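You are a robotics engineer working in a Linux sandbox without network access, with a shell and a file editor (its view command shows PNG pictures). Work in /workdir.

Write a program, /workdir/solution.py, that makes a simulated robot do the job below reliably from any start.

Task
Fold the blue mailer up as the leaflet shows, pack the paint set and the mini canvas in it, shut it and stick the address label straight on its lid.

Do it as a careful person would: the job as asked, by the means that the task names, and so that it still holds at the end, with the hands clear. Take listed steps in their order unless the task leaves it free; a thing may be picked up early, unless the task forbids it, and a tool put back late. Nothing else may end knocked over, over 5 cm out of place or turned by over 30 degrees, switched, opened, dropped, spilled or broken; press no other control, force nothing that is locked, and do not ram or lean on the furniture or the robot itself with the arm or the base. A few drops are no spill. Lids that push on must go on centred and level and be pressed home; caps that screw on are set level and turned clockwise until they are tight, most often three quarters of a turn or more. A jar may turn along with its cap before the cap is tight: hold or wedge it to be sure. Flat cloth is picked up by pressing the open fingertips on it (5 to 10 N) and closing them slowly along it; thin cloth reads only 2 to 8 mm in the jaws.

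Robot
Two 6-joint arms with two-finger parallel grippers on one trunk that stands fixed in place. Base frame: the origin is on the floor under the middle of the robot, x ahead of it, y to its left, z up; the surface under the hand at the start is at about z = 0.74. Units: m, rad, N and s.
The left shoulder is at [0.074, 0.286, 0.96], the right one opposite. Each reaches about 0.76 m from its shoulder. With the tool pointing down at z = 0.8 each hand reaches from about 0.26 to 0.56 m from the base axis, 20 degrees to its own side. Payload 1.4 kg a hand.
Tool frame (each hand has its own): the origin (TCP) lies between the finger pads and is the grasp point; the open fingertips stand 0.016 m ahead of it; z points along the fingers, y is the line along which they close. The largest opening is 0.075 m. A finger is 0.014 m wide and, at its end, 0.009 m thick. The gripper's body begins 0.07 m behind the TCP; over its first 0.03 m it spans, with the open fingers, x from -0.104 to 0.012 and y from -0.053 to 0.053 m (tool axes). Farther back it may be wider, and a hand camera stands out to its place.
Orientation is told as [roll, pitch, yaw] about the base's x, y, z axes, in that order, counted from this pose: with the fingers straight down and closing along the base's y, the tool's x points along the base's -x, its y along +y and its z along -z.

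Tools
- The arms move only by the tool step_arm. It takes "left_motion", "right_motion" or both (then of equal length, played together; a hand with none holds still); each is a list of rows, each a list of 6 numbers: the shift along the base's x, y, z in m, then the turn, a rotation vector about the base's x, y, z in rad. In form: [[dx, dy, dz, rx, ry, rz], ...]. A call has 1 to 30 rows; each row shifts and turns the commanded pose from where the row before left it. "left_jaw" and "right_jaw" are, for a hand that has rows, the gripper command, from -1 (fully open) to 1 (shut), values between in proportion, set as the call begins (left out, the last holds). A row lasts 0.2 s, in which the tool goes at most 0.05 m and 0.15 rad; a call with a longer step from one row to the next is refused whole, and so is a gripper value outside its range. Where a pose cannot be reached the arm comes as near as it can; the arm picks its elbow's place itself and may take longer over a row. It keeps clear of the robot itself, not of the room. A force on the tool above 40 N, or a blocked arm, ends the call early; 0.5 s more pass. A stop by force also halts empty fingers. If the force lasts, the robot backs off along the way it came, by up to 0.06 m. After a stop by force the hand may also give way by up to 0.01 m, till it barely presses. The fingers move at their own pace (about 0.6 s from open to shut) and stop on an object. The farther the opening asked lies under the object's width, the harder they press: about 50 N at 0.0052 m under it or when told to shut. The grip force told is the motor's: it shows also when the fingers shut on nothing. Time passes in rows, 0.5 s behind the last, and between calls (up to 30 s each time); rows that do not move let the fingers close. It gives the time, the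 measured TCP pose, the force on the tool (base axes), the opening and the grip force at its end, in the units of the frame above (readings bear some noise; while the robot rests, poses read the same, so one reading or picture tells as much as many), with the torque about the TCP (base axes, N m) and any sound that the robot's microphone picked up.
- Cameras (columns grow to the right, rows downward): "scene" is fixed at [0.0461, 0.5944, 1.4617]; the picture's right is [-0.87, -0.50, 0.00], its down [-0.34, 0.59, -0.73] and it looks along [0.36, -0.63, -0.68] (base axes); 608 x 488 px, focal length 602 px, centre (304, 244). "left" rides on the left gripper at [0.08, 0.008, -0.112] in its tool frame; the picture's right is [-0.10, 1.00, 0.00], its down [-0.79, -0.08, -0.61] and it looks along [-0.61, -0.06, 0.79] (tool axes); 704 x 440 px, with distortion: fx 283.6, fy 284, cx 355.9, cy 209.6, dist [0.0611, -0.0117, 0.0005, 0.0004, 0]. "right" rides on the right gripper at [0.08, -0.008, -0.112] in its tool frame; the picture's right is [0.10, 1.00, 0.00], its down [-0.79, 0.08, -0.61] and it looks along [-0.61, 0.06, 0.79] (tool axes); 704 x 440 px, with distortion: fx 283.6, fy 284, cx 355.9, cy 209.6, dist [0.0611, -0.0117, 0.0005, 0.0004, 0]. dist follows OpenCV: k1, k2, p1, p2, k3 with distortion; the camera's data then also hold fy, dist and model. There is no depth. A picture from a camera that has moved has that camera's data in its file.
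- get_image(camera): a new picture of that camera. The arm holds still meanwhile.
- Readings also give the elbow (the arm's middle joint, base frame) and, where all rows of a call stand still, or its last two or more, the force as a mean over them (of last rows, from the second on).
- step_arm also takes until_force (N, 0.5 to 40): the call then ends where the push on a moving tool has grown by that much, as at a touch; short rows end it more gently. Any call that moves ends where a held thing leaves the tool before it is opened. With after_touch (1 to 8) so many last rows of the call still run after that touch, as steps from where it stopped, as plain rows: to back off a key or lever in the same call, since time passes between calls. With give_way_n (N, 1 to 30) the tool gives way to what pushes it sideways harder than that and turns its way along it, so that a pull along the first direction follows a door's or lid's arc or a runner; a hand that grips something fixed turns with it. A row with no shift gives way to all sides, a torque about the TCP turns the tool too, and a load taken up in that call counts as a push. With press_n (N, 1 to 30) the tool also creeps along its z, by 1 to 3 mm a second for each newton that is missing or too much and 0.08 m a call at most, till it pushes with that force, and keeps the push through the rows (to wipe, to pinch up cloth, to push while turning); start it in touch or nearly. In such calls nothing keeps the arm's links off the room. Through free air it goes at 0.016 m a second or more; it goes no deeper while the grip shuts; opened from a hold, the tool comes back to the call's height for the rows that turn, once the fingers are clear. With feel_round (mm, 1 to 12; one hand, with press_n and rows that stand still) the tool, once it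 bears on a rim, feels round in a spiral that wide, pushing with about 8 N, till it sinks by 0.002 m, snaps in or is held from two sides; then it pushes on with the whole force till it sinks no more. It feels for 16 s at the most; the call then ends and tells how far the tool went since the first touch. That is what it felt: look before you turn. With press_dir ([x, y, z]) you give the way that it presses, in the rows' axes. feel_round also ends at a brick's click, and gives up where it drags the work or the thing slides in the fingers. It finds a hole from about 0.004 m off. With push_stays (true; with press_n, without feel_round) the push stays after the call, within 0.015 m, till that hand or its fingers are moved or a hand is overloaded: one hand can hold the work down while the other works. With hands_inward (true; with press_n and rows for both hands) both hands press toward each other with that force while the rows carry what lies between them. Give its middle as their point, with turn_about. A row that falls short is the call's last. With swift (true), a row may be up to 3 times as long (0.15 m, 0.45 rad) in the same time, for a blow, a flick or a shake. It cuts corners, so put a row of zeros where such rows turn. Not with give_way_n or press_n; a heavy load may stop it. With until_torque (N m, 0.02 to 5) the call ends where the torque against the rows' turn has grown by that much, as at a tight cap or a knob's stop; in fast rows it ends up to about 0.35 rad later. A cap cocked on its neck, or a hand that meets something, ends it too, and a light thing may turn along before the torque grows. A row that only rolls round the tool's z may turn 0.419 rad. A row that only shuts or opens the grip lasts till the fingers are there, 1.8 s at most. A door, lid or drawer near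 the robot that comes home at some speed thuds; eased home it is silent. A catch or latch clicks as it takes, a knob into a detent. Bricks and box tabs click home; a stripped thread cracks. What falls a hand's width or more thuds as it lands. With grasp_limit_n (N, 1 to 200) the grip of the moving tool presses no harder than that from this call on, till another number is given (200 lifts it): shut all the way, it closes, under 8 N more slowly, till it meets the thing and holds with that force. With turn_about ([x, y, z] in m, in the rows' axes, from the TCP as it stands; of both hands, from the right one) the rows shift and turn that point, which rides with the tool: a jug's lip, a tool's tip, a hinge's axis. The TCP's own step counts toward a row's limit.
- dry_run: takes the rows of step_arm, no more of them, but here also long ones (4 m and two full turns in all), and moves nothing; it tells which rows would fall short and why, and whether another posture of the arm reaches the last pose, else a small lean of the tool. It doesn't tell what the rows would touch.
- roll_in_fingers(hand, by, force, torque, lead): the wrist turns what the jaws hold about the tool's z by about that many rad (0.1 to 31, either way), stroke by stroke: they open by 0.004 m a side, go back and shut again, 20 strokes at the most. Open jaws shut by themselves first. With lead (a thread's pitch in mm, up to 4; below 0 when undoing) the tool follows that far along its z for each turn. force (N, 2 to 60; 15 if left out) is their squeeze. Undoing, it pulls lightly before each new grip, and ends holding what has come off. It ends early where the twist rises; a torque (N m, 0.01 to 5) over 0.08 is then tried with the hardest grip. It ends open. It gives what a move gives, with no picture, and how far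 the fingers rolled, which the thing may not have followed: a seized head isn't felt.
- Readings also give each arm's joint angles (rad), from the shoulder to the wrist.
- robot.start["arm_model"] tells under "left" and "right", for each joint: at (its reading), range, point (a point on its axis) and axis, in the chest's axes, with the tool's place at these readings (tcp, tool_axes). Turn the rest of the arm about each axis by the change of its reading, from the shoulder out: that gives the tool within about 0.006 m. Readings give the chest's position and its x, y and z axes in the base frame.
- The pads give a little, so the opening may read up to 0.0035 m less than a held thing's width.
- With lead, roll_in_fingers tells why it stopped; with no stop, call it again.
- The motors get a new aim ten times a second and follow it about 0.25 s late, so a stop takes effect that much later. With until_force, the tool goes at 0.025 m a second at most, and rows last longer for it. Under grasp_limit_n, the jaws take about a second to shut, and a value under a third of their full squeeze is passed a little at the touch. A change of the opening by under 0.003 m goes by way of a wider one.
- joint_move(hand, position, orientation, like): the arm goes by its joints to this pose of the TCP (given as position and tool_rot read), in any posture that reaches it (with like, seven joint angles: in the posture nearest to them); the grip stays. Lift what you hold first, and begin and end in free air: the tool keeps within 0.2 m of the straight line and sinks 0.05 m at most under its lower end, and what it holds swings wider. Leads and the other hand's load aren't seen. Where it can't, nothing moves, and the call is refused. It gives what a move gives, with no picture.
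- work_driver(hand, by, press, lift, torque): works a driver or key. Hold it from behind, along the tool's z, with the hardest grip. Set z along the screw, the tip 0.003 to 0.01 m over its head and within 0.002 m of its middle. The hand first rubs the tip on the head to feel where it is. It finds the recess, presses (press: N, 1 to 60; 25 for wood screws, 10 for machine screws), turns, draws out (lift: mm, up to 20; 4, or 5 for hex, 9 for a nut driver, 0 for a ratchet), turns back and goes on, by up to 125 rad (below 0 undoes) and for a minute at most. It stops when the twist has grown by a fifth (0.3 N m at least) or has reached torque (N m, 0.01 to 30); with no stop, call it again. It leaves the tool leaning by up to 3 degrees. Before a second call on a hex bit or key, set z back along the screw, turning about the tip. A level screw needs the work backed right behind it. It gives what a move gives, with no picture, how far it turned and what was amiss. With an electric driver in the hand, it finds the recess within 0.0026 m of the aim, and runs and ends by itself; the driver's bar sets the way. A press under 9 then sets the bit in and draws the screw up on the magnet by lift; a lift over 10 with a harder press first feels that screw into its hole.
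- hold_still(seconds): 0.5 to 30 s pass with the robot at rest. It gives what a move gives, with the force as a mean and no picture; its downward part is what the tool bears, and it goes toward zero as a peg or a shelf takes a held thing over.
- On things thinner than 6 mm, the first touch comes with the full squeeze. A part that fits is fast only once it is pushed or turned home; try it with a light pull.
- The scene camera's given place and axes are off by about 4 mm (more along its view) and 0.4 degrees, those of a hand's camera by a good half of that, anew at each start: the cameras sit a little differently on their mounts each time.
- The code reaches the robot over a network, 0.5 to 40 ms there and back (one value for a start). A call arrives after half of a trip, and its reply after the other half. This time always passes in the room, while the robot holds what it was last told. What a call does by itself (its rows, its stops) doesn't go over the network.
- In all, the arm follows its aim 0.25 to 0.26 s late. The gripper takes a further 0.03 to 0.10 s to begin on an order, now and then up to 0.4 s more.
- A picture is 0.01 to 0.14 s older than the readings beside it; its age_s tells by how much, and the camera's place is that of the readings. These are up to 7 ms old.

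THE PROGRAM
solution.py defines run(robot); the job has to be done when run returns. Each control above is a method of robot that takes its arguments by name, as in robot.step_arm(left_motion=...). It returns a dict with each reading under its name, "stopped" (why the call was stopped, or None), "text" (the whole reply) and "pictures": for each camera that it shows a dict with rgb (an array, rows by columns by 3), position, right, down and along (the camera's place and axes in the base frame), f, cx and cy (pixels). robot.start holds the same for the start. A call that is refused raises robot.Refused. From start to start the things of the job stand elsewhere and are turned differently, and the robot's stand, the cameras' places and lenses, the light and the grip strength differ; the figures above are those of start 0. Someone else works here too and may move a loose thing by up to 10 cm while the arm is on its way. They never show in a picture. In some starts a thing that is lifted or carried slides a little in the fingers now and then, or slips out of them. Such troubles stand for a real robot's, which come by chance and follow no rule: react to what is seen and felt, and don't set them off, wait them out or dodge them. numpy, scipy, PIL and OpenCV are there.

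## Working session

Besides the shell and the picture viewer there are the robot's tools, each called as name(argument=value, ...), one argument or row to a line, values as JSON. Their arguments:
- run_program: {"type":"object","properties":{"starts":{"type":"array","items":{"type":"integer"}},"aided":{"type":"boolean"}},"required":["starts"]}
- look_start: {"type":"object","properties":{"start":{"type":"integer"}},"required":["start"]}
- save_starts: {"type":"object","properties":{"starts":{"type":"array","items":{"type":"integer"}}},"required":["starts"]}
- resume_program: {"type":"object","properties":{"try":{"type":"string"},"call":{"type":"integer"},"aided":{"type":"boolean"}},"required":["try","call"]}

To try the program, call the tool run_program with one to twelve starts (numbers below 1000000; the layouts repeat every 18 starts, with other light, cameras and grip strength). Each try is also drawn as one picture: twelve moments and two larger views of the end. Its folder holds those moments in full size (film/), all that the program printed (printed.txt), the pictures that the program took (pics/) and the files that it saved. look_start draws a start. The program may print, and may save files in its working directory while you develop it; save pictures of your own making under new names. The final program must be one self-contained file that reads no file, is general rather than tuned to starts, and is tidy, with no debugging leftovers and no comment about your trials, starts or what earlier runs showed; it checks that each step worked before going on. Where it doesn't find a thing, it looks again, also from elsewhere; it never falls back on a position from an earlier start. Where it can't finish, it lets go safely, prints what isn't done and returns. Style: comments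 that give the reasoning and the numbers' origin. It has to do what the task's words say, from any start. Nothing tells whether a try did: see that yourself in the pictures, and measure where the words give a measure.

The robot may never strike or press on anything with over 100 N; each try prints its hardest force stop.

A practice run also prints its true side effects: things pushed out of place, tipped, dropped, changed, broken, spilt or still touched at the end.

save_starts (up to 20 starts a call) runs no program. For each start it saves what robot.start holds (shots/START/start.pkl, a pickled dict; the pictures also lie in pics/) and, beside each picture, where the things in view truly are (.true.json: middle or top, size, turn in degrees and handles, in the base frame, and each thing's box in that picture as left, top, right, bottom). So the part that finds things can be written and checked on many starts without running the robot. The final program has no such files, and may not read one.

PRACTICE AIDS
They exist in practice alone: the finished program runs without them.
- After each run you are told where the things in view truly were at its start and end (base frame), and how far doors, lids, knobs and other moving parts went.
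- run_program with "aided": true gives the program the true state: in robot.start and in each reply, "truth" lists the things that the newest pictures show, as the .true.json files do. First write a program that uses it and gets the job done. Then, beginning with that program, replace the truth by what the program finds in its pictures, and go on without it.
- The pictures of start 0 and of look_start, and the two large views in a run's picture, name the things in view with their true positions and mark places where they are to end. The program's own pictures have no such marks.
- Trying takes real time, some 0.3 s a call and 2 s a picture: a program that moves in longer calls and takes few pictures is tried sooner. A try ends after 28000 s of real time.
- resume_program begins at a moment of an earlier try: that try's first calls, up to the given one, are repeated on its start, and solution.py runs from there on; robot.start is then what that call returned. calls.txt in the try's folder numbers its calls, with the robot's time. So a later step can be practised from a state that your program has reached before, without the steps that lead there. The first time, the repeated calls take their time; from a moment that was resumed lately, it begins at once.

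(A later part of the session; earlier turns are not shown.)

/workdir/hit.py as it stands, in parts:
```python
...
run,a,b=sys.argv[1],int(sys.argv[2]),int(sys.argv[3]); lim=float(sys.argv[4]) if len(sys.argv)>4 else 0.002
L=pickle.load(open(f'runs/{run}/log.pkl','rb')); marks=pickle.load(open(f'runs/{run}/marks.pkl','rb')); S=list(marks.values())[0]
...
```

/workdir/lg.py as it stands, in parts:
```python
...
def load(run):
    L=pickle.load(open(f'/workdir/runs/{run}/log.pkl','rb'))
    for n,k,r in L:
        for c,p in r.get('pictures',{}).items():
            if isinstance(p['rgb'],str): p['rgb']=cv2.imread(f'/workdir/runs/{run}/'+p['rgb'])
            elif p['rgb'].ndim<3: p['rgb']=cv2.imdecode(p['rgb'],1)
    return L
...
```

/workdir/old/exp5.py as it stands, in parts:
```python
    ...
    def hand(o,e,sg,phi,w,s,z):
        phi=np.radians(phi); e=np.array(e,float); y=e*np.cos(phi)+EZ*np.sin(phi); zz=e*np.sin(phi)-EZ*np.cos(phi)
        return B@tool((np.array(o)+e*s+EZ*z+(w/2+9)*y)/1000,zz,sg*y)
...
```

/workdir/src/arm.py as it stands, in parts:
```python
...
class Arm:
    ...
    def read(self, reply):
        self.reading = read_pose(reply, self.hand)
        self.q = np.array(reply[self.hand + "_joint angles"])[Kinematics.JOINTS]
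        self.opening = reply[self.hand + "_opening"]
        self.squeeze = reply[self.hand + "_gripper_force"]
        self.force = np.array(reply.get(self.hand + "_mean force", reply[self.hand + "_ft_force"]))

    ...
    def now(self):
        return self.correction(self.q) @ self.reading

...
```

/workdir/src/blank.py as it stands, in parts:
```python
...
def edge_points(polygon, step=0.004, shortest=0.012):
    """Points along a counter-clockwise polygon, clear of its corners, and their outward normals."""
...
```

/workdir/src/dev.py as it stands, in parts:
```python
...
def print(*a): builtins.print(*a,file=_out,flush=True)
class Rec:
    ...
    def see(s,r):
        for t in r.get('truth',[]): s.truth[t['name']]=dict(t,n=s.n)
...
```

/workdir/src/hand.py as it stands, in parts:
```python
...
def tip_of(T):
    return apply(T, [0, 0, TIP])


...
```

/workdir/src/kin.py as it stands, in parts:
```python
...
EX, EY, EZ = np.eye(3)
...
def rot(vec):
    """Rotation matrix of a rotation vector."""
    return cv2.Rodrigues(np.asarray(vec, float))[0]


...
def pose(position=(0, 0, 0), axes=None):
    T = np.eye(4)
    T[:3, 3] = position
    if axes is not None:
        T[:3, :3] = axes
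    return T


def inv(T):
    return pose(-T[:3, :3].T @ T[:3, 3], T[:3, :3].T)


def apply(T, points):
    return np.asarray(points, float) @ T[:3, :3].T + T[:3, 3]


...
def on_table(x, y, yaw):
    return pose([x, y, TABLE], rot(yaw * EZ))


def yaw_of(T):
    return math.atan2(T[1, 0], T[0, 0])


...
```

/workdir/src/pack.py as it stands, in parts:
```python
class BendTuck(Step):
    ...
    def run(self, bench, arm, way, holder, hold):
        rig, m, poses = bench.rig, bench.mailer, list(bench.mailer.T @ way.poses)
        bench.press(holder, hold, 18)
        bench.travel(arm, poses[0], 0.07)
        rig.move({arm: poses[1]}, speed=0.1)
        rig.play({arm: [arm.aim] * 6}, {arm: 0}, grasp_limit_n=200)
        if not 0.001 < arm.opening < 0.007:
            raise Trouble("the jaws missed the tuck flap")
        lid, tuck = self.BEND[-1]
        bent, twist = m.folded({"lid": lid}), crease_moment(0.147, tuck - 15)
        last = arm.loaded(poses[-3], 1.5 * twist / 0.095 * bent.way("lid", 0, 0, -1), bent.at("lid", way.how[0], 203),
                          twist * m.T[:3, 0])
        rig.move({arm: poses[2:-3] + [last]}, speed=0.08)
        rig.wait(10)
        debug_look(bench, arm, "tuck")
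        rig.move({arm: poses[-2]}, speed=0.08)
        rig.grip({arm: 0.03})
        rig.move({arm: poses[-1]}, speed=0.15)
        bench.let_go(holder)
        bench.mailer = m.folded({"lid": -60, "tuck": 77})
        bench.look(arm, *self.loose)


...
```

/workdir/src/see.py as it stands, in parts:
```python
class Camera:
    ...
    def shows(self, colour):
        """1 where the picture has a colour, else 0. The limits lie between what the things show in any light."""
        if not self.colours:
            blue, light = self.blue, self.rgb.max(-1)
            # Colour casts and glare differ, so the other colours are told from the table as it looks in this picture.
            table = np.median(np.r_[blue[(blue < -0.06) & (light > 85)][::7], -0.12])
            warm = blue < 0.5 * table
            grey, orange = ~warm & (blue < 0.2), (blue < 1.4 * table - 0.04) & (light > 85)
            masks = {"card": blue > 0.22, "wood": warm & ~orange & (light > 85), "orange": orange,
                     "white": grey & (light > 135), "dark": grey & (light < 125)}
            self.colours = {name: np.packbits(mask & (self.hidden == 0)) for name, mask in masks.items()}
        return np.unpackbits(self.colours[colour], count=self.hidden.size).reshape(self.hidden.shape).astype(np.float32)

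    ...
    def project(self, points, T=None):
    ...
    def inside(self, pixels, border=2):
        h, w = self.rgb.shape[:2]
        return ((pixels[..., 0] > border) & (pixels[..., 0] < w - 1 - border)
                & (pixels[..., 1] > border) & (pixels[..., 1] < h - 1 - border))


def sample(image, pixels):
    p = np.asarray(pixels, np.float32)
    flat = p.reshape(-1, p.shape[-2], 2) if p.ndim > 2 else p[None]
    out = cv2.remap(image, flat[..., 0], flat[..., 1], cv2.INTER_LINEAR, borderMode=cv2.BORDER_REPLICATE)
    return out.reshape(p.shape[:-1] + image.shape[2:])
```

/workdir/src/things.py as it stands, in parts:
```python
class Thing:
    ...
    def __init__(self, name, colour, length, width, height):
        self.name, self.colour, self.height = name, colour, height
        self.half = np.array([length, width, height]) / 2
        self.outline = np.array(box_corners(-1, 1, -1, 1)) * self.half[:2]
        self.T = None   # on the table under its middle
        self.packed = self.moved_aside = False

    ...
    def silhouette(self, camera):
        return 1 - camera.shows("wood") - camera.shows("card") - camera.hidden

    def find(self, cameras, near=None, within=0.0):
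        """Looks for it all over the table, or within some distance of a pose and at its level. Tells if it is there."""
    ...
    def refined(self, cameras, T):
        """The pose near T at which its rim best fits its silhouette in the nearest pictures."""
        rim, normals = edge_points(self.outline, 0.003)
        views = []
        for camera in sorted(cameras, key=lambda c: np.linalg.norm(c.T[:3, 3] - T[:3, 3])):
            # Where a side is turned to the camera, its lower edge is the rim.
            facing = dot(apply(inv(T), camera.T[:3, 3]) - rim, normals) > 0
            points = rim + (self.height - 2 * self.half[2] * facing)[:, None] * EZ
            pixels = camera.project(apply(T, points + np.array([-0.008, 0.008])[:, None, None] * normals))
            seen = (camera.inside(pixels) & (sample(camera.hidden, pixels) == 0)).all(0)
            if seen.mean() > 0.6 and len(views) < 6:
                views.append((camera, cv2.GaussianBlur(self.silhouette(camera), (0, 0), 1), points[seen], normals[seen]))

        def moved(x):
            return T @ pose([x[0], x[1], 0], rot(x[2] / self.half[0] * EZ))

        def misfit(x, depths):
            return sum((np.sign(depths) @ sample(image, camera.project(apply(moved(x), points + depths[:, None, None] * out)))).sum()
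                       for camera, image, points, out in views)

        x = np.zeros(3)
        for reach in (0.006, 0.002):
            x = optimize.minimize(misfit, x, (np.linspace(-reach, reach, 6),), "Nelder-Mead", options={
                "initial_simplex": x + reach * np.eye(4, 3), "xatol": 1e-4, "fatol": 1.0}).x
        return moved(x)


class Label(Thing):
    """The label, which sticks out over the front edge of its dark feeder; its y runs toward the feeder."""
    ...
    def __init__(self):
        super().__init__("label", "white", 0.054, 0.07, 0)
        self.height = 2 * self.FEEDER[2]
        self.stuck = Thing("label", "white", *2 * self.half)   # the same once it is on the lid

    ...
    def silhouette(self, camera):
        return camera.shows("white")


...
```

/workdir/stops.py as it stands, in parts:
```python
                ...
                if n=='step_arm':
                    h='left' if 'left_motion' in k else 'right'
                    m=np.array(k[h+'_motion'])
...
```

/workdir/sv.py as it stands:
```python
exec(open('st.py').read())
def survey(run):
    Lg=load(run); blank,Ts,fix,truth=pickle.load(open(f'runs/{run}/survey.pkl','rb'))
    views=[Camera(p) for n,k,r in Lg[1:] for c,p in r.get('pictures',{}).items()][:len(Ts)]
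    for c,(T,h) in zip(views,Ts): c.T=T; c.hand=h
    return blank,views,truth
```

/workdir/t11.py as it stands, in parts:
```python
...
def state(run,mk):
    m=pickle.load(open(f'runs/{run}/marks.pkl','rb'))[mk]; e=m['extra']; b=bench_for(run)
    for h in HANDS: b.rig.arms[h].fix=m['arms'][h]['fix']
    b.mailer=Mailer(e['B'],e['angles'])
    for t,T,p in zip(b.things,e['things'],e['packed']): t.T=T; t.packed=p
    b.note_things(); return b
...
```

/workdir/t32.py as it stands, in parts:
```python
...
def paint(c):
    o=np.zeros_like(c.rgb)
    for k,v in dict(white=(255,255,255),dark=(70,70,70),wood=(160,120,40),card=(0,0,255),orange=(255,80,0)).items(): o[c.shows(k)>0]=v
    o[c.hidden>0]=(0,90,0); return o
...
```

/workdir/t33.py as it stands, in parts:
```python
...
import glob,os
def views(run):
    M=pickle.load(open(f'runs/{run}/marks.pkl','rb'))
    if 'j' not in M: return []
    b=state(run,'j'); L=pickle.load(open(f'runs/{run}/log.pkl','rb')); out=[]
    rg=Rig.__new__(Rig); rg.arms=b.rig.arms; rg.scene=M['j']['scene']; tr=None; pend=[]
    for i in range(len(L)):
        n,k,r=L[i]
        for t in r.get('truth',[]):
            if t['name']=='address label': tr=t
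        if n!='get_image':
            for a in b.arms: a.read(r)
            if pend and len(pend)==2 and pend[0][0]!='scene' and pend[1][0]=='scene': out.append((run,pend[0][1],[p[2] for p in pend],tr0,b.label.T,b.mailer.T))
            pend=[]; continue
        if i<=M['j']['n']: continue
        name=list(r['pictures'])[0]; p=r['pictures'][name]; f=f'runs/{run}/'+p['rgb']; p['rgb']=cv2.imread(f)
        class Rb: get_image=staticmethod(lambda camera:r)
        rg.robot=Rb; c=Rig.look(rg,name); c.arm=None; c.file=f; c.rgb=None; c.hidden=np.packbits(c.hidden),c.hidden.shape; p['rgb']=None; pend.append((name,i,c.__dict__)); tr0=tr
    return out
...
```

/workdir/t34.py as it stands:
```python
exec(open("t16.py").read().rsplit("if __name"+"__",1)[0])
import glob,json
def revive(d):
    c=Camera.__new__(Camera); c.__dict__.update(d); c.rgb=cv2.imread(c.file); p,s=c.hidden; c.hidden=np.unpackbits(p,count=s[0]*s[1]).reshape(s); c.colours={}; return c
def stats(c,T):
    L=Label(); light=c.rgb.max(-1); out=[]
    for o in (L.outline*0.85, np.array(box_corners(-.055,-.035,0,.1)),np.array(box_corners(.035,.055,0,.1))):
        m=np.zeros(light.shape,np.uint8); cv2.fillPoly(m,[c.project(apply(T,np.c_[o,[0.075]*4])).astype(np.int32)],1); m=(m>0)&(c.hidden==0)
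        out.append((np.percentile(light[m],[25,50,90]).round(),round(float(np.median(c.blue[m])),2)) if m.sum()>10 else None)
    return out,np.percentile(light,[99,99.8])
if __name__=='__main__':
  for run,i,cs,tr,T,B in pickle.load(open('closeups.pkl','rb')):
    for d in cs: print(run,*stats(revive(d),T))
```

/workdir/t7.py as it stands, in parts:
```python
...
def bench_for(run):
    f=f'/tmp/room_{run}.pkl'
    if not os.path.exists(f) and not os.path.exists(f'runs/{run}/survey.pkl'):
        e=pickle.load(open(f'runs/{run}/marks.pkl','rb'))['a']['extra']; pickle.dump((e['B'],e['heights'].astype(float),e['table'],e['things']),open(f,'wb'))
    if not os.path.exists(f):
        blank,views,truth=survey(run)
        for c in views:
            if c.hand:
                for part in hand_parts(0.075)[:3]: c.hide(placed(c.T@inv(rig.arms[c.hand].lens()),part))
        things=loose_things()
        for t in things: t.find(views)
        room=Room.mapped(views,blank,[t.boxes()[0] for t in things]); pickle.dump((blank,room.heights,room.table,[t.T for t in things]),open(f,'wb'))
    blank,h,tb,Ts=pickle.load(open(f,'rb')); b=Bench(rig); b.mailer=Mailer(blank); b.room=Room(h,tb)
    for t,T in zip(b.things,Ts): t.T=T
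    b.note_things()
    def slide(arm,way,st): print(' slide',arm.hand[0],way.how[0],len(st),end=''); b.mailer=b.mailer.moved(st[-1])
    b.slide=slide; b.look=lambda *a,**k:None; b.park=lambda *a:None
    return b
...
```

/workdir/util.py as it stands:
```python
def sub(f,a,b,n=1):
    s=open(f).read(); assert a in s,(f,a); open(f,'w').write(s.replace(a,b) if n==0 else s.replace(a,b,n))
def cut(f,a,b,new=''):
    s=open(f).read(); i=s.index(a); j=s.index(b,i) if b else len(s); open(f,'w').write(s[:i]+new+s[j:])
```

```bash
cd /workdir; export OMP_NUM_THREADS=1 OPENBLAS_NUM_THREADS=1; grep -n '"dark"\|"white"' src/*.py; cat > t35.py <<'E'
exec(open("t34.py").read().rsplit("if __name"+"__",1)[0])
Q=[]
def debug(*a): Q.append(round(a[-1],2))
for run,i,cs,tr,T,B in pickle.load(open('closeups.pkl','rb')):
    G=pickle.load(open(f'runs/{run}/marks.pkl','rb'))['j']['extra']['G']
    cams=[revive(d) for d in cs]; L=Label(); L.T=T; ok=L.find(cams,T,0.11)
    true=G@on_table(*tr['centre'][:2],np.radians(tr['yaw']))
    e=lambda T:((inv(true)@T)[:2,3]*1000).round(1).tolist()+[round((np.degrees(yaw_of(inv(true)@T))+90)%180-90,1)]
    print(run,Q[-1],'survey',e(T),'close',e(L.T),[np.median(c.rgb.max(-1)[c.shows('wood')>0]) for c in cams])
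E
python3 t35.py | sed 's/np.float64//g'; cat t7.py | head -30
```

```text
src/see.py:34:                     "white": grey & (light > 135), "dark": grey & (light < 125)}
src/things.py:76:        super().__init__("label", "white", 0.054, 0.07, 0)
src/things.py:78:        self.stuck = Thing("label", "white", *2 * self.half)   # the same once it is on the lid
src/things.py:89:        return [(self.outline, {"white": 1, "dark": -1, "wood": -1, "card": -1}),
src/things.py:90:                (np.vstack([top[:1], notch, top[1:]]), {"dark": 1, "white": -1, "wood": -1, "card": -1})]
src/things.py:93:        return camera.shows("white")
src/things.py:97:    return Thing("paint set", "orange", 0.11, 0.038, 0.018), Thing("canvas", "white", 0.076, 0.051, 0.017), Label()
086_start75 0.26 survey [0.2, 0.4, (-0.1)] close [0.2, 0.4, (-0.1)] [(232.0), (197.0)]
086_start76 0.68 survey [-0.3, -5.3, (0.3)] close [1.0, -6.1, (-0.3)] [(196.0), (197.0)]
086_start80 0.73 survey [-1.9, -1.5, (0.2)] close [-0.7, -0.4, (0.3)] [(168.0), (165.0)]
086_start82 0.44 survey [0.4, -0.4, (0.1)] close [-0.2, -1.4, (0.3)] [(227.0), (183.0)]
087_start83 0.44 survey [0.1, -0.4, (0.0)] close [0.6, 0.5, (-0.3)] [(202.0), (229.0)]
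087_start84 0.72 survey [-0.3, -2.6, (0.8)] close [1.1, 1.7, (-0.0)] [(154.0), (200.0)]
087_start85 0.5 survey [0.2, 1.8, (-0.1)] close [-1.7, 1.7, (0.3)] [(224.0), (204.0)]
087_start86 0.67 survey [1.7, -5.1, (0.5)] close [-2.1, -7.8, (0.4)] [(154.0), (169.0)]
087_start88 0.69 survey [-0.6, -1.8, (-0.3)] close [0.2, -4.2, (-0.3)] [(171.0), (172.0)]
087_start89 0.67 survey [-1.0, 1.3, (0.4)] close [0.4, 0.9, (0.5)] [(154.0), (185.0)]
087_start97 0.29 survey [-1.1, -2.2, (-0.4)] close [-1.1, -2.2, (-0.4)] [(248.0), (218.0)]
087_start99 0.35 survey [-0.1, 1.3, (0.4)] close [-0.1, 1.3, (0.4)] [(233.0), (199.0)]
exec(open('sv.py').read()); import os
def bench_for(run):
    f=f'/tmp/room_{run}.pkl'
    if not os.path.exists(f) and not os.path.exists(f'runs/{run}/survey.pkl'):
        e=pickle.load(open(f'runs/{run}/marks.pkl','rb'))['a']['extra']; pickle.dump((e['B'],e['heights'].astype(float),e['table'],e['things']),open(f,'wb'))
    if not os.path.exists(f):
        blank,views,truth=survey(run)
        for c in views:
            if c.hand:
                for part in hand_parts(0.075)[:3]: c.hide(placed(c.T@inv(rig.arms[c.hand].lens()),part))
        things=loose_things()
        for t in things: t.find(views)
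        room=Room.mapped(views,blank,[t.boxes()[0] for t in things]); pickle.dump((blank,room.heights,room.table,[t.T for t in things]),open(f,'wb'))
    blank,h,tb,Ts=pickle.load(open(f,'rb')); b=Bench(rig); b.mailer=Mailer(blank); b.room=Room(h,tb)
    for t,T in zip(b.things,Ts): t.T=T
    b.note_things()
    def slide(arm,way,st): print(' slide',arm.hand[0],way.how[0],len(st),end=''); b.mailer=b.mailer.moved(st[-1])
    b.slide=slide; b.look=lambda *a,**k:None; b.park=lambda *a:None
    return b
def fake(f): return lambda s,b,*a: setattr(b,'mailer',f(s,b.mailer)) or print(' <'+s.name.split(' ',2)[-1]+'>',end='')
Crease.run=fake(lambda s,m: m.folded({s.flap:95 if s.goal else s.enough+7}|({("front ear",1):-35,("front ear",-1):-35} if s.flap=='front' else {}) if s.end==s.flap else {s.flap:42,s.end:44}))
BackWall.run=fake(lambda s,m: m.folded({"back": 90, "lid": -56, "tuck": 30,("back ear",1):-45,("back ear",-1):-45})); Ear.run=fake(lambda s,m: m.folded({s.ear:86}))
RollOver.run=fake(lambda s,m: setattr(s,'clicks',1) or with_side(m,s.side,90,270).folded({('front ear',s.side):90,('back ear',s.side):90,'front':90,'back':90}))
BendTuck.run=fake(lambda s,m: m.folded({'tuck':80,'lid':-58})); Shut.run=fake(lambda s,m: m.folded({'tuck':90,'lid':90}))
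def pk(s,b,arm,way,*a): s.thing.packed=True; b.note_things(); print(' <',s.name,arm.hand,way.how,'>',end='')
Pack.run=pk
def lb(s,b,arm,way,holder,hold): s.label.packed=True; s.label.stuck.T=b.mailer.T@s.place; print(' <label',arm.hand,way.how,hold.how,round(math.degrees(yaw_of(s.place))),'>',end='')
StickLabel.run=lb; SmoothLabel.run=fake(lambda s,m:setattr(s,'pressed',1) or m)
FakeRig.move=lambda *a,**k:None; Bench.travel=lambda *a:None
def carry(b,thing,arm,flip,tilt,goal): print(' aside',thing.name,thing.T[:2,3],goal[:2,3],arm.hand,tilt,end=''); thing.T=goal; b.note_things()
```

```bash
cd /workdir; export OMP_NUM_THREADS=1 OPENBLAS_NUM_THREADS=1; python3 - <<'E'
from util import *
sub('src/see.py','''            masks = {"card": blue > 0.22, "wood": warm & ~orange & (light > 85), "orange": orange,
                     "white": grey & (light > 135), "dark": grey & (light < 125)}
''','''            wood = warm & ~orange & (light > 85)
            # The label is brighter than the table; its feeder, even where it shines, has at most 0.7 of that.
            limit = max(130, 0.85 * np.median(np.r_[light[wood][::7], 0]))
            masks = {"card": blue > 0.22, "wood": wood, "orange": orange, "white": grey & (light > 135),
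                     "paper": grey & (light > limit + 5), "dark": grey & (light < limit - 5)}
''',1)
sub('src/things.py','''        super().__init__("label", "white", 0.054, 0.07, 0)''','''        super().__init__("label", "paper", 0.054, 0.07, 0)''',1)
sub('src/things.py','''{"white": 1, "dark": -1, "wood": -1, "card": -1}''','''{"paper": 1, "dark": -1, "wood": -1, "card": -1}''',1)
sub('src/things.py','''{"dark": 1, "white": -1, "wood": -1, "card": -1}''','''{"dark": 1, "paper": -1, "wood": -1, "card": -1}''',1)
sub('src/things.py','''        return camera.shows("white")''','''        return camera.shows("paper")''',1)
E
python3 t35.py | sed 's/np.float64//g'; sed -i 's/dict(white=(255,255,255)/dict(paper=(255,255,255)/' t32.py; python3 t32.py; cat sv.py | head -50
```

```text
086_start75 0.71 survey [0.2, 0.4, (-0.1)] close [2.0, -1.3, (0.0)] [(232.0), (197.0)]
086_start76 0.65 survey [-0.3, -5.3, (0.3)] close [0.8, -6.1, (-0.4)] [(196.0), (197.0)]
086_start80 0.73 survey [-1.9, -1.5, (0.2)] close [-0.4, -0.4, (0.1)] [(168.0), (165.0)]
086_start82 0.7 survey [0.4, -0.4, (0.1)] close [-0.1, -1.1, (0.3)] [(227.0), (183.0)]
087_start83 0.67 survey [0.1, -0.4, (0.0)] close [0.8, 0.4, (-0.5)] [(202.0), (229.0)]
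087_start84 0.71 survey [-0.3, -2.6, (0.8)] close [1.2, 1.7, (-0.3)] [(154.0), (200.0)]
087_start85 0.62 survey [0.2, 1.8, (-0.1)] close [-2.2, 1.6, (0.4)] [(224.0), (204.0)]
087_start86 0.67 survey [1.7, -5.1, (0.5)] close [-2.1, -7.8, (0.4)] [(154.0), (169.0)]
087_start88 0.69 survey [-0.6, -1.8, (-0.3)] close [0.4, -4.2, (-0.5)] [(171.0), (172.0)]
087_start89 0.66 survey [-1.0, 1.3, (0.4)] close [0.4, 0.9, (0.4)] [(154.0), (185.0)]
087_start97 0.67 survey [-1.1, -2.2, (-0.4)] close [2.5, -10.6, (-0.8)] [(248.0), (218.0)]
087_start99 0.68 survey [-0.1, 1.3, (0.4)] close [0.0, 0.7, (0.3)] [(233.0), (199.0)]
exec(open('st.py').read())
def survey(run):
    Lg=load(run); blank,Ts,fix,truth=pickle.load(open(f'runs/{run}/survey.pkl','rb'))
    views=[Camera(p) for n,k,r in Lg[1:] for c,p in r.get('pictures',{}).items()][:len(Ts)]
    for c,(T,h) in zip(views,Ts): c.T=T; c.hand=h
    return blank,views,truth
```

```bash
cd /workdir; for r in 087_start83 087_start97 087_start86 087_start88; do echo "== $r"; sed -n '/== mark j/,$p' runs/$r/out.txt | cut -c1-170; done
```

```text
== 087_start83
== mark j 765
  t 1258 cpu 149
-- stick the label on left (0, -1, 35) (None, (np.float64(180.0), 30), 90)
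   quality label 0.439
   find label [306. 220.   0.]  [-0. -1.] 0  0
   above [ 19.   8. 147.] 0.4 [307. 220.  75.] 30.0 0 0 
   laid [18. 25. 76.] 0.4 [307. 220.  75.] 30.0 0 0 
   pinned [18. 25. 76.] 0.4 [307. 220.  75.] 30.0 0 0 
   back [16. 61. 76.] 8.6 [307. 220.  75.] 30.0 0 0 
   free [ 17.  61. 129.] 8.6 [307. 220.  75.] 30.0 0 0 
   look 0 0.41 [ 0.4  -0.14] 63    |  
   quality label 0.212
   quality label 0.226
-- stick the label on left (-20, -1, 35) (None, (np.float64(180.0), 15), 90)
   quality label 0.702
   find label [309. 220.   0.]  [ 0. -0.] -1  0
   above [ 17.   6. 145.] 0.3 [ 20. -20. 127.] 2.7 38 0 
   laid [17. 23. 78.] 0.3 [22. -8. 70.] 2.7 17 0 
   pinned [18. 26. 72.] 0.3 [23. -5. 67.] 3.7 5 0 
   back [17. 61. 76.] 7.9 [23. -4. 63.] 3.7 3 0 
   free [ 17.  59. 127.] 7.9 [23. -2. 60.] 3.7 3 0 
   look 0 0.42 [ 0.4  -0.14] 63    |  
   quality label 0.57
== mark k 810
  t 1339 cpu 159
-- press the label down right ((0, 0), 90)
   smooth [ 20.  -7. 109.] 10.7 [22. -4. 60.] 3.4 3 0 
   look 0 0.48 [ 0.4  -0.14] 63 lid=89   |  
   quality label 0.57
The mailer is folded, packed, shut and labelled.
== 087_start97
== mark j 792
  t 1255 cpu 146
-- stick the label on left (0, -1, 35) (None, (np.float64(180.0), 30), 90)
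   quality label 0.296
   quality label 0.408
   find label [234. -28.   0.]  [-2.  1.] 0  0
!! the label has been moved
   look 0 0.47 [ 0.4  -0.01] 65  ?frontE+  |  
   look 1 0.42 [ 0.4  -0.01] 65  ?frontE+,backE+  |  
   look 2 0.40 [ 0.4  -0.01] 65  ?frontE+,backE+  |  
-- stick the label on left (-20, -1, 35) (None, (np.float64(180.0), 15), 90)
   quality label 0.464
   find label [232. -28.   0.]  [-0.  1.] 0  0
   above [ 19.   4. 146.] 0.3 [ 18. -13. 135.] 0.3 38 0 
   laid [19. 24. 77.] 0.3 [18.  2. 74.] 0.3 25 0 
   pinned [19. 24. 77.] 0.3 [18.  4. 74.] 0.3 43 0 
   back [19. 61. 79.] 8.9 [19.  8. 63.] 0.3 11 0 
   free [ 19.  59. 131.] 8.9 [19.  8. 60.] 0.3 3 0 
   look 0 0.46 [ 0.4  -0.01] 65   ERR tuck:271/310 |  
   quality label 0.618
== mark k 835
  t 1329 cpu 158
-- press the label down right ((0, 0), 90)
   smooth [ 17.   5. 111.] 9.9 [19.  9. 61.] 0.6 2 0 
   look 0 0.41 [ 0.4  -0.01] 65 lid=90  ERR tuck:271/309 |  
   quality label 0.565
The mailer is folded, packed, shut and labelled.
== 087_start86
== mark j 747
  t 1222 cpu 146
-- stick the label on left (0, -1, 35) (None, (np.float64(0.0), 30), 270)
   quality label 0.671
   find label [-185. -259.    0.]  [-7.  5.] 0  0
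   above [ 18.  -4. 145.] 0.3 [ 18.  22. 129.] 179.8 39 0 
   laid [ 18. -21.  76.] 0.3 [18. 10. 71.] 179.8 9 0 
   pinned [ 16. -22.  72.] 0.6 [13.  7. 69.] 1.8 3 0 
   back [ 18. -55.  77.] 7.8 [12.  4. 64.] 1.8 1 0 
   free [ 17. -55. 129.] 7.8 [13.  5. 61.] 1.8 2 0 
   look 0 0.36 [ 0.36 -0.08] -151    |  
   quality label 0.595
== mark k 767
  t 1261 cpu 150
-- press the label down right ((0, 0), 90)
   smooth [ 17.   6. 111.] 9.8 [16.  6. 60.] 1.1 3 0 
   look 0 0.41 [ 0.36 -0.08] -151 lid=91   |  
   quality label 0.621
The mailer is folded, packed, shut and labelled.
== 087_start88
== mark j 798
  t 1225 cpu 136
-- stick the label on left (0, 1, 35) (None, (np.float64(270.0), 30), 90)
   quality label 0.691
   find label [249. 220.   0.]  [-4. -1.] -1  0
   above [ 20.   6. 150.] 0.1 [ 19. -19. 134.] 179.9 38 0 
   laid [17. 24. 78.] 0.1 [17. -5. 72.] 178.9 17 0 
   pinned [18. 24. 77.] 0.1 [17. -5. 70.] 178.9 26 0 
   back [18. 59. 78.] 8.7 [16. -2. 64.] 179.9 14 0 
   free [ 19.  58. 131.] 8.7 [16. -0. 61.] 179.9 1 0 
   look 0 0.44 [ 0.36 -0.03] 48    |  
   quality label 0.65
== mark k 818
  t 1264 cpu 141
-- press the label down right ((0, 0), 90)
   smooth [ 16.  -1. 110.] 9.9 [15. -1. 61.] 178.9 2 0 
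   look 0 0.54 [ 0.36 -0.03] 48 lid=90   |  
   quality label 0.561
The mailer is folded, packed, shut and labelled.
```

View /workdir/pics/z.png

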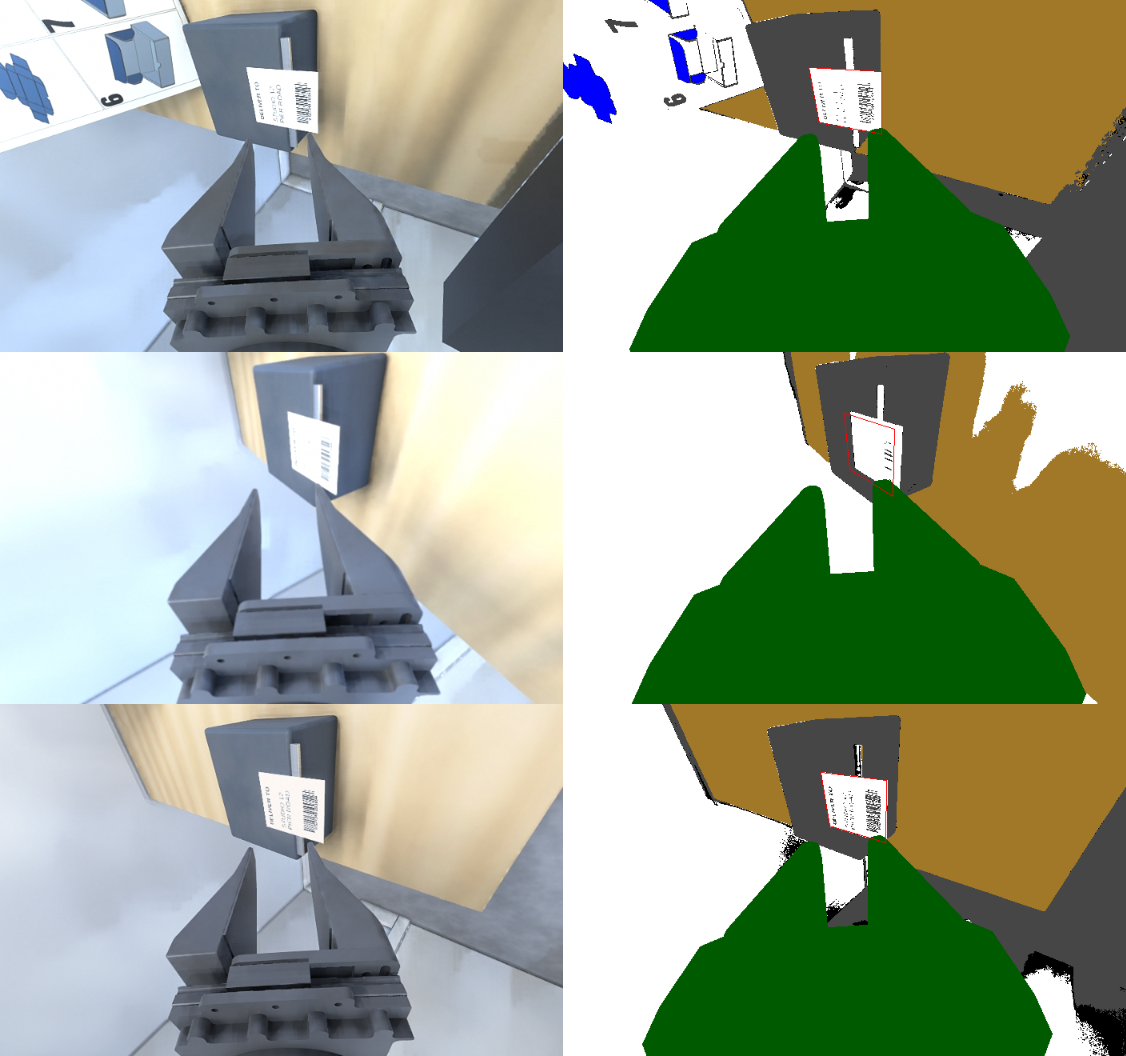

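```bash
cd /workdir; export OMP_NUM_THREADS=1 OPENBLAS_NUM_THREADS=1; cat > t36.py <<'E'
exec(open("t34.py").read().rsplit("if __name"+"__",1)[0])
def debug(*a): pass
def fit4(L,camera,T):
    rim,normals=edge_points(L.outline,0.003); points=rim+L.height*EZ
    pixels=camera.project(apply(T,points+np.array([-0.008,0.008])[:,None,None]*normals)); seen=(camera.inside(pixels)&(sample(camera.hidden,pixels)==0)).all(0)
    image=cv2.GaussianBlur(L.silhouette(camera),(0,0),1); points,out=points[seen],normals[seen]
    moved=lambda x:T@pose(x[:3],rot(x[3]/L.half[0]*EZ))
    mis=lambda x,depths:(np.sign(depths)@sample(image,camera.project(apply(moved(x),points+depths[:,None,None]*out)))).sum()
    x=np.zeros(4)
    for reach in (0.006,0.002,0.002):
        x=optimize.minimize(mis,x,(np.linspace(-reach,reach,6),),"Nelder-Mead",options={"initial_simplex":x+reach*np.eye(5,4),"xatol":1e-4,"fatol":1.0}).x
    return moved(x),seen.mean()
for run,i,cs,tr,T,B in pickle.load(open('closeups.pkl','rb')):
    G=pickle.load(open(f'runs/{run}/marks.pkl','rb'))['j']['extra']['G']
    cams=[revive(d) for d in cs]; L=Label(); L.T=T; ok=L.find(cams,T,0.11)
    true=G@on_table(*tr['centre'][:2],np.radians(tr['yaw']))
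    e=lambda T:((inv(true)@T)[:3,3]*1000).round(1).tolist()+[round(float(np.degrees(yaw_of(inv(true)@T))+90)%180-90,1)]
    F,s=fit4(L,cams[0],L.T)
    print(run,'survey',e(T),'close',e(L.T),'4dof',e(F),round(s,2), (apply(inv(true),cams[0].T[:3,3])*1000).round())
E
python3 t36.py | sed 's/np.float64//g'
```

```text
086_start75 survey [0.2, 0.4, 0.0, -0.1] close [2.0, -1.3, 0.0, 0.0] 4dof [2.5, -1.7, 0.7, -0.2] 0.9 [  80. -126.  225.]
086_start76 survey [-0.3, -5.3, 0.0, 0.3] close [0.8, -6.1, 0.0, -0.4] 4dof [0.4, -5.4, -1.0, -0.2] 0.87 [  81. -151.  208.]
086_start80 survey [-1.9, -1.5, 0.0, 0.2] close [-0.4, -0.4, 0.0, 0.1] 4dof [-0.0, -1.5, 4.8, 0.2] 0.81 [ -22. -183.  192.]
086_start82 survey [0.4, -0.4, 0.0, 0.1] close [-0.1, -1.1, 0.0, 0.3] 4dof [0.3, -1.8, 1.3, 0.1] 0.95 [  79. -105.  244.]
087_start83 survey [0.1, -0.4, 0.0, 0.0] close [0.8, 0.4, 0.0, -0.5] 4dof [0.1, 1.0, -1.3, -0.4] 0.95 [  79. -106.  245.]
087_start84 survey [-0.3, -2.6, 0.0, 0.8] close [1.2, 1.7, 0.0, -0.3] 4dof [0.6, -4.5, 4.9, 0.6] 0.83 [ -20. -183.  193.]
087_start85 survey [0.2, 1.8, 0.0, -0.1] close [-2.2, 1.6, 0.0, 0.4] 4dof [-0.9, -0.7, 3.9, 0.5] 0.94 [  77. -104.  245.]
087_start86 survey [1.7, -5.1, 0.0, 0.5] close [-2.1, -7.8, 0.0, 0.4] 4dof [-2.6, -7.0, -0.7, 0.6] 0.81 [  84. -164.  179.]
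087_start88 survey [-0.6, -1.8, 0.0, -0.3] close [0.4, -4.2, 0.0, -0.5] 4dof [-0.3, -5.2, 1.1, -0.4] 0.9 [ -80. -139.  214.]
087_start89 survey [-1.0, 1.3, 0.0, 0.4] close [0.4, 0.9, 0.0, 0.4] 4dof [0.4, 0.7, 0.5, 0.4] 0.82 [-19. -97. 265.]
087_start97 survey [-1.1, -2.2, 0.0, -0.4] close [2.5, -10.6, 0.0, -0.8] 4dof [0.7, -6.0, -3.8, -0.5] 0.82 [  75. -163.  181.]
087_start99 survey [-0.1, 1.3, 0.0, 0.4] close [0.0, 0.7, 0.0, 0.3] 4dof [1.4, -1.2, 2.7, 0.1] 0.91 [  80. -129.  230.]
```

```bash
cd /workdir; for r in runs/08[4-7]_*; do if grep -aq '   above' $r/out.txt; then echo "== $r"; sed -n '/== mark j/,$p' $r/out.txt | grep -a -e 'stick the' -e '   above' -e '   laid' -e '   pinned' -e '   smooth' | cut -c1-90 | sed 's/np.float64//'; fi; done
```

```text
== runs/084_start56
== runs/085_start74
== runs/086_start75
-- stick the label on left (0, -1, 35) (None, ((0.0), 30), 270)
-- stick the label on left (0, 1, 35) (None, ((90.0), 30), 270)
   above [ 18.  -4. 146.] 0.0 [ 20.  18. 131.] 179.6 38 0 
   laid [ 18. -21.  76.] 0.0 [20.  7. 72.] 179.6 5 0 
   pinned [ 17. -23.  72.] 0.0 [20.  4. 70.] 179.6 2 0 
   smooth [ 20.   5. 110.] 10.7 [21.  2. 64.] 178.6 3 0 
== runs/086_start76
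-- stick the label on left (0, -1, 35) (None, ((180.0), 30), 90)
   above [ 18.   6. 149.] 0.5 [ 19. -17. 136.] 179.9 38 0 
   laid [17. 24. 77.] 0.5 [19. -3. 72.] 0.9 21 0 
   pinned [19. 26. 72.] 0.9 [22. -1. 69.] 1.9 14 0 
   smooth [ 20.   1. 111.] 9.3 [21.  3. 60.] 1.5 3 0 
== runs/086_start80
-- stick the label on right (20, 1, 35) (None, ((180.0), 15), 270)
   above [ 19.  -2. 148.] 0.5 [ 15.  17. 135.] 0.1 38 0 
   laid [ 18. -21.  76.] 0.5 [15.  4. 74.] 0.1 18 0 
   pinned [ 18. -21.  75.] 0.5 [15.  2. 73.] 0.1 28 0 
   smooth [ 12.  -1. 110.] 9.7 [15. -2. 60.] 0.2 3 0 
== runs/086_start82
-- stick the label on left (0, -1, 35) (None, ((180.0), 30), 90)
   above [ 18.   8. 149.] 0.0 [ 18. -16. 132.] 0.8 39 0 
   laid [17. 25. 76.] 0.0 [19. -5. 72.] 0.8 11 0 
   pinned [19. 27. 71.] 0.0 [21. -3. 68.] 0.8 9 0 
   smooth [ 21.  -2. 111.] 10.0 [22. -1. 62.] 0.4 0 0 
== runs/087_start83
-- stick the label on left (0, -1, 35) (None, ((180.0), 30), 90)
   above [ 19.   8. 147.] 0.4 [307. 220.  75.] 30.0 0 0 
   laid [18. 25. 76.] 0.4 [307. 220.  75.] 30.0 0 0 
   pinned [18. 25. 76.] 0.4 [307. 220.  75.] 30.0 0 0 
-- stick the label on left (-20, -1, 35) (None, ((180.0), 15), 90)
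   above [ 17.   6. 145.] 0.3 [ 20. -20. 127.] 2.7 38 0 
   laid [17. 23. 78.] 0.3 [22. -8. 70.] 2.7 17 0 
   pinned [18. 26. 72.] 0.3 [23. -5. 67.] 3.7 5 0 
   smooth [ 20.  -7. 109.] 10.7 [22. -4. 60.] 3.4 3 0 
== runs/087_start84
-- stick the label on right (20, 1, 35) (None, ((180.0), 15), 270)
   above [ 18.  -4. 149.] 0.1 [ 19.  22. 130.] 179.1 40 0 
   laid [ 17. -22.  78.] 0.1 [17.  9. 72.] 179.1 12 0 
   pinned [ 18. -25.  73.] 0.1 [18.  6. 68.] 179.1 2 0 
   smooth [ 15.   2. 111.] 9.8 [18.  3. 60.] 179.3 3 0 
== runs/087_start85
-- stick the label on left (0, -1, 35) (None, ((180.0), 30), 90)
   above [ 19.   6. 147.] 0.9 [ 19. -11. 134.] 2.2 38 0 
   laid [17. 24. 76.] 0.9 [19.  3. 72.] 2.2 20 0 
   pinned [17. 25. 76.] 1.0 [19.  4. 71.] 3.2 29 0 
   smooth [ 18.   5. 111.] 10.1 [20.  8. 61.] 3.1 2 0 
== runs/087_start86
-- stick the label on left (0, -1, 35) (None, ((0.0), 30), 270)
   above [ 18.  -4. 145.] 0.3 [ 18.  22. 129.] 179.8 39 0 
   laid [ 18. -21.  76.] 0.3 [18. 10. 71.] 179.8 9 0 
   pinned [ 16. -22.  72.] 0.6 [13.  7. 69.] 1.8 3 0 
   smooth [ 17.   6. 111.] 9.8 [16.  6. 60.] 1.1 3 0 
== runs/087_start88
-- stick the label on left (0, 1, 35) (None, ((270.0), 30), 90)
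   above [ 20.   6. 150.] 0.1 [ 19. -19. 134.] 179.9 38 0 
   laid [17. 24. 78.] 0.1 [17. -5. 72.] 178.9 17 0 
   pinned [18. 24. 77.] 0.1 [17. -5. 70.] 178.9 26 0 
   smooth [ 16.  -1. 110.] 9.9 [15. -1. 61.] 178.9 2 0 
== runs/087_start89
-- stick the label on left (20, 1, 35) (None, ((360.0), 15), 90)
   above [ 17.   7. 148.] 0.1 [ 16. -19. 130.] 179.3 38 0 
   laid [18. 23. 77.] 0.1 [19. -8. 69.] 179.3 14 0 
   pinned [17. 26. 73.] 0.2 [17. -7. 67.] 178.3 5 0 
   smooth [ 16.  -6. 110.] 10.1 [18. -6. 60.] 178.9 3 0 
== runs/087_start97
-- stick the label on left (0, -1, 35) (None, ((180.0), 30), 90)
-- stick the label on left (-20, -1, 35) (None, ((180.0), 15), 90)
   above [ 19.   4. 146.] 0.3 [ 18. -13. 135.] 0.3 38 0 
   laid [19. 24. 77.] 0.3 [18.  2. 74.] 0.3 25 0 
   pinned [19. 24. 77.] 0.3 [18.  4. 74.] 0.3 43 0 
   smooth [ 17.   5. 111.] 9.9 [19.  9. 61.] 0.6 2 0 
== runs/087_start99
-- stick the label on left (0, -1, 35) (None, ((0.0), 30), 270)
-- stick the label on left (0, 1, 35) (None, ((90.0), 30), 270)
   above [ 18.  -4. 147.] 0.0 [ 19.  16. 133.] 1.1 38 0 
   laid [ 17. -21.  77.] 0.0 [18.  5. 73.] 1.1 16 0 
   pinned [ 17. -22.  77.] 0.0 [17.  4. 73.] 1.1 20 0 
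   smooth [ 18.   2. 111.] 9.2 [18.  2. 61.] 1.4 2 0 
```

```bash
cd /workdir; export OMP_NUM_THREADS=1 OPENBLAS_NUM_THREADS=1; cat > t37.py <<'E'
exec(open("t36.py").read().split("for run,i,cs")[0])
exec(open("t33.py").read().split("def views")[1].join(["def views",""]).rsplit("if __name"+"__",1)[0])
for run in [c[0] for c in pickle.load(open('closeups.pkl','rb'))]:
    M=pickle.load(open(f'runs/{run}/marks.pkl','rb')); G=M['j']['extra']['G']; b=state(run,'j'); L=pickle.load(open(f'runs/{run}/log.pkl','rb')); V=views(run)
    for i in range(M['j']['n'],len(L)):
        if L[i][1].get('grasp_limit_n')==20:
            arm=b.rig.left if 'left_motion' in L[i][1] else b.rig.right; arm.read(L[i][2]); H=arm.now()
            _,_,cs,tr,T,B=[v for v in V if v[1]<i][-1]; cams=[revive(d) for d in cs]; lab=Label(); lab.T=T; lab.find(cams,T,.11); F,_=fit4(lab,cams[0],lab.T)
            true=G@on_table(*tr['centre'][:2],np.radians(tr['yaw']))
            f=lambda T:((tip_of(inv(T)@H)-0.075*EZ)*1000).round(1)
            z=(inv(F)@H)[:3,2]
            tr2=[t for n,k,r in L[i:i+4] for t in r.get('truth',[]) if t['name']=='address label']
            print(run,arm.hand[0],'bend',round(np.degrees(np.arcsin(-z[2]))),'tip/true',f(true),'tip/close',f(lab.T),'tip/4dof',f(F),arm.force.round(),round(arm.opening*1000,1))
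E
python3 t37.py; cat src/hand.py
```

```text
086_start75 l bend 58 tip/true [ -1.9 -12.5  12.4] tip/close [ -1.6 -12.4  12.4] tip/4dof [ -0.6 -11.1  10. ] [-2.  0.  3.] 0.0
086_start76 l bend 40 tip/true [  1.3 -26.6   6.8] tip/close [  0.6 -20.5   6.8] tip/4dof [  0.9 -21.2   7.7] [-1. -0.  1.] 0.6
086_start80 r bend 28 tip/true [  2.6 -21.3   6.3] tip/close [  3.  -20.9   6.3] tip/4dof [  2.6 -19.8   1.5] [-3. -4.  2.] 0.5
086_start82 l bend 59 tip/true [  0.8 -17.4  13.7] tip/close [  0.8 -16.3  13.7] tip/4dof [  0.5 -15.6  12.3] [-4.  1.  5.] 0.0
087_start83 l bend 60 tip/true [  2.8 -19.2   8. ] tip/close [  2.2 -19.5   8. ] tip/4dof [  2.8 -20.2   9.3] [-0. -0. -0.] 0.4
087_start83 l bend 52 tip/true [  5.4 -17.4  14.3] tip/close [  5.6 -17.9  14.3] tip/4dof [  6.  -18.9  16.2] [-3.  2.  5.] 0.3
087_start84 r bend 28 tip/true [  1.2 -26.    7.3] tip/close [  0.2 -27.7   7.3] tip/4dof [  0.3 -21.5   2.4] [-5. -4.  2.] 0.1
087_start85 l bend 60 tip/true [ -0.1 -17.2  10. ] tip/close [  1.9 -18.8  10. ] tip/4dof [  0.7 -16.5   6.1] [0. 1. 1.] 1.0
087_start86 l bend 30 tip/true [  0.  -30.9   5.3] tip/close [  2.  -23.1   5.3] tip/4dof [  2.3 -24.    6. ] [-0. -0.  0.] 0.3
087_start88 l bend 39 tip/true [ -3.8 -26.2   8.4] tip/close [ -4.  -22.    8.4] tip/4dof [ -3.4 -21.    7.3] [-2. -1.  1.] 0.1
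087_start89 l bend 54 tip/true [ -1.9 -19.1  11. ] tip/close [ -2.5 -20.   11. ] tip/4dof [ -2.4 -19.8  10.5] [-2. -1.  2.] 0.1
087_start97 l bend 28 tip/true [ -1.5 -22.8   5.4] tip/close [  0.7 -22.4   5.4] tip/4dof [  0.6 -18.4  10.2] [-0.  0. -0.] 0.3
087_start99 l bend 39 tip/true [ -0.3 -18.1   9.8] tip/close [ -2.2 -17.7   9.8] tip/4dof [ -1.7 -16.4   8.3] [-2.  0.  3.] 0.0


TIP = 0.0135   # from the TCP to where the fingertips touch


def tool(tip, along, across):
    """The tool pose that has its fingertips at tip, points along one direction and closes across another."""
    z = unit(along)
    y = unit(across - z * (np.asarray(across, float) @ z))
    return pose(np.asarray(tip, float) - TIP * z, np.c_[np.cross(y, z), y, z])


def tip_of(T):
    return apply(T, [0, 0, TIP])


def with_tip(tip, axes):
    return pose(np.asarray(tip, float) - TIP * axes[:, 2], axes)


def hand_parts(opening):
    """Balls (x, y, z, radius) that cover each finger, the gripper's body, the wrist and the camera; tool axes."""
    # A finger is a triangle, flat on the tool's +x side and sloping away on the other: x, z and its thickness.
    edge = [(0.005, TIP - 0.002, 0.004), (-0.004, TIP - 0.002, 0.004), (-0.053, -0.039, 0.016),
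            (-0.083, -0.041, 0.02), (-0.083, -0.06, 0.02), (0.005, -0.06, 0.02)]
    rim = np.vstack([np.linspace(a, b, n, endpoint=False)
                     for a, b, n in zip(edge, edge[1:] + edge[:1], (1, 7, 2, 1, 4, 7))])
    rim = np.vstack([rim, [(-0.01, -0.012, 0.009), (-0.012, -0.034, 0.014), (-0.028, -0.034, 0.014)]])
    fingers = [[(x, side * (opening / 2 + 0.002 + out * thick), z, 0.002) for x, z, thick in rim for out in (0, 1)]
               for side in (-1, 1)]
    body = [(*p, 0.007) for p in itertools.product(np.linspace(-0.086, 0, 5), np.linspace(-0.045, 0.045, 6),
                                                   (-0.068, -0.09))]
    wrist = [(-0.046, 0, z, 0.03) for z in (-0.115, -0.14, -0.165)]
    stalk = [(x, 0, -0.128, 0.007) for x in np.arange(-0.01, 0.08, 0.015)]
    return [np.array(part) for part in fingers + [body, wrist, stalk + [(0.088, 0, -0.121, 0.017)]]]


def hand_shape(opening):
    return np.vstack(hand_parts(opening))


SHUT_HAND = hand_shape(0.0)
AJAR_HAND = hand_shape(0.03)
OPEN_HAND = hand_shape(0.075)


def outermost(hand, count):
    """Some of the balls, far apart: enough to keep a hand off large things."""
    picked = [len(hand) - 1]
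    while len(picked) < count:
        picked.append(cdist(hand[:, :3], hand[picked, :3]).min(1).argmax())
    return picked


OUTERMOST = outermost(OPEN_HAND, 40)


def upper(hand, beyond):
    """The hand without its fingertips."""
    return hand[hand[:, 2] < TIP - beyond]


def placed(T, balls):
    """Balls carried to one pose or to many."""
    centres = balls[:, :3] @ np.swapaxes(T[..., :3, :3], -1, -2) + T[..., None, :3, 3]
    return np.concatenate([centres, np.broadcast_to(balls[:, 3:], centres.shape[:-1] + (1,))], -1)


def box_distance(points, T, half):
    """Distance of each point from a box; below 0 inside."""
    d = np.abs(apply(inv(T), points)) - half
    return np.linalg.norm(np.maximum(d, 0), axis=-1) + np.minimum(d.max(-1), 0)


def gap_between(a, b):
    return (cdist(a[:, :3], b[:, :3]) - a[:, 3:] - b[:, 3]).min()


def trunk_distance(points):
    """From the shelf that the arms stand on and from their shoulders, less the margin that the robot keeps."""
    shelf = box_distance(points, pose([0.0, 0.0, 0.826]), np.array([0.166, 0.43, 0.034]))
    x, y, z = np.moveaxis(points, -1, 0)
    return np.minimum(shelf, np.sqrt((x - 0.06) ** 2 + (np.abs(y) - 0.3) ** 2 + (z - np.clip(z, 0.86, 1.0)) ** 2) - 0.07)


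def trunk_gap(balls):
    return (trunk_distance(balls[..., :3]) - balls[..., 3]).min(-1)


# The four long edges of the shut fingers, up to 0.04 m from their tips.
FINGER_EDGES = np.array([(x, side * (0.0072 + 0.19 * d), TIP - d) for d in np.arange(0, 0.04, 0.001)
                         for x in (0.0055, -0.007 - 0.9 * max(0, d - 0.002)) for side in (-1, 1)])


def standing_on(point, axes):
    """The tool pose with the lowest part of the shut fingertips on a point."""
    corners = (FINGER_EDGES[:4] - TIP * EZ) @ axes.T
    weights = np.exp(-corners[:, 2] / 0.001)
    return with_tip(point - np.r_[weights @ corners[:, :2] / weights.sum(), corners[:, 2].min()], axes)
```

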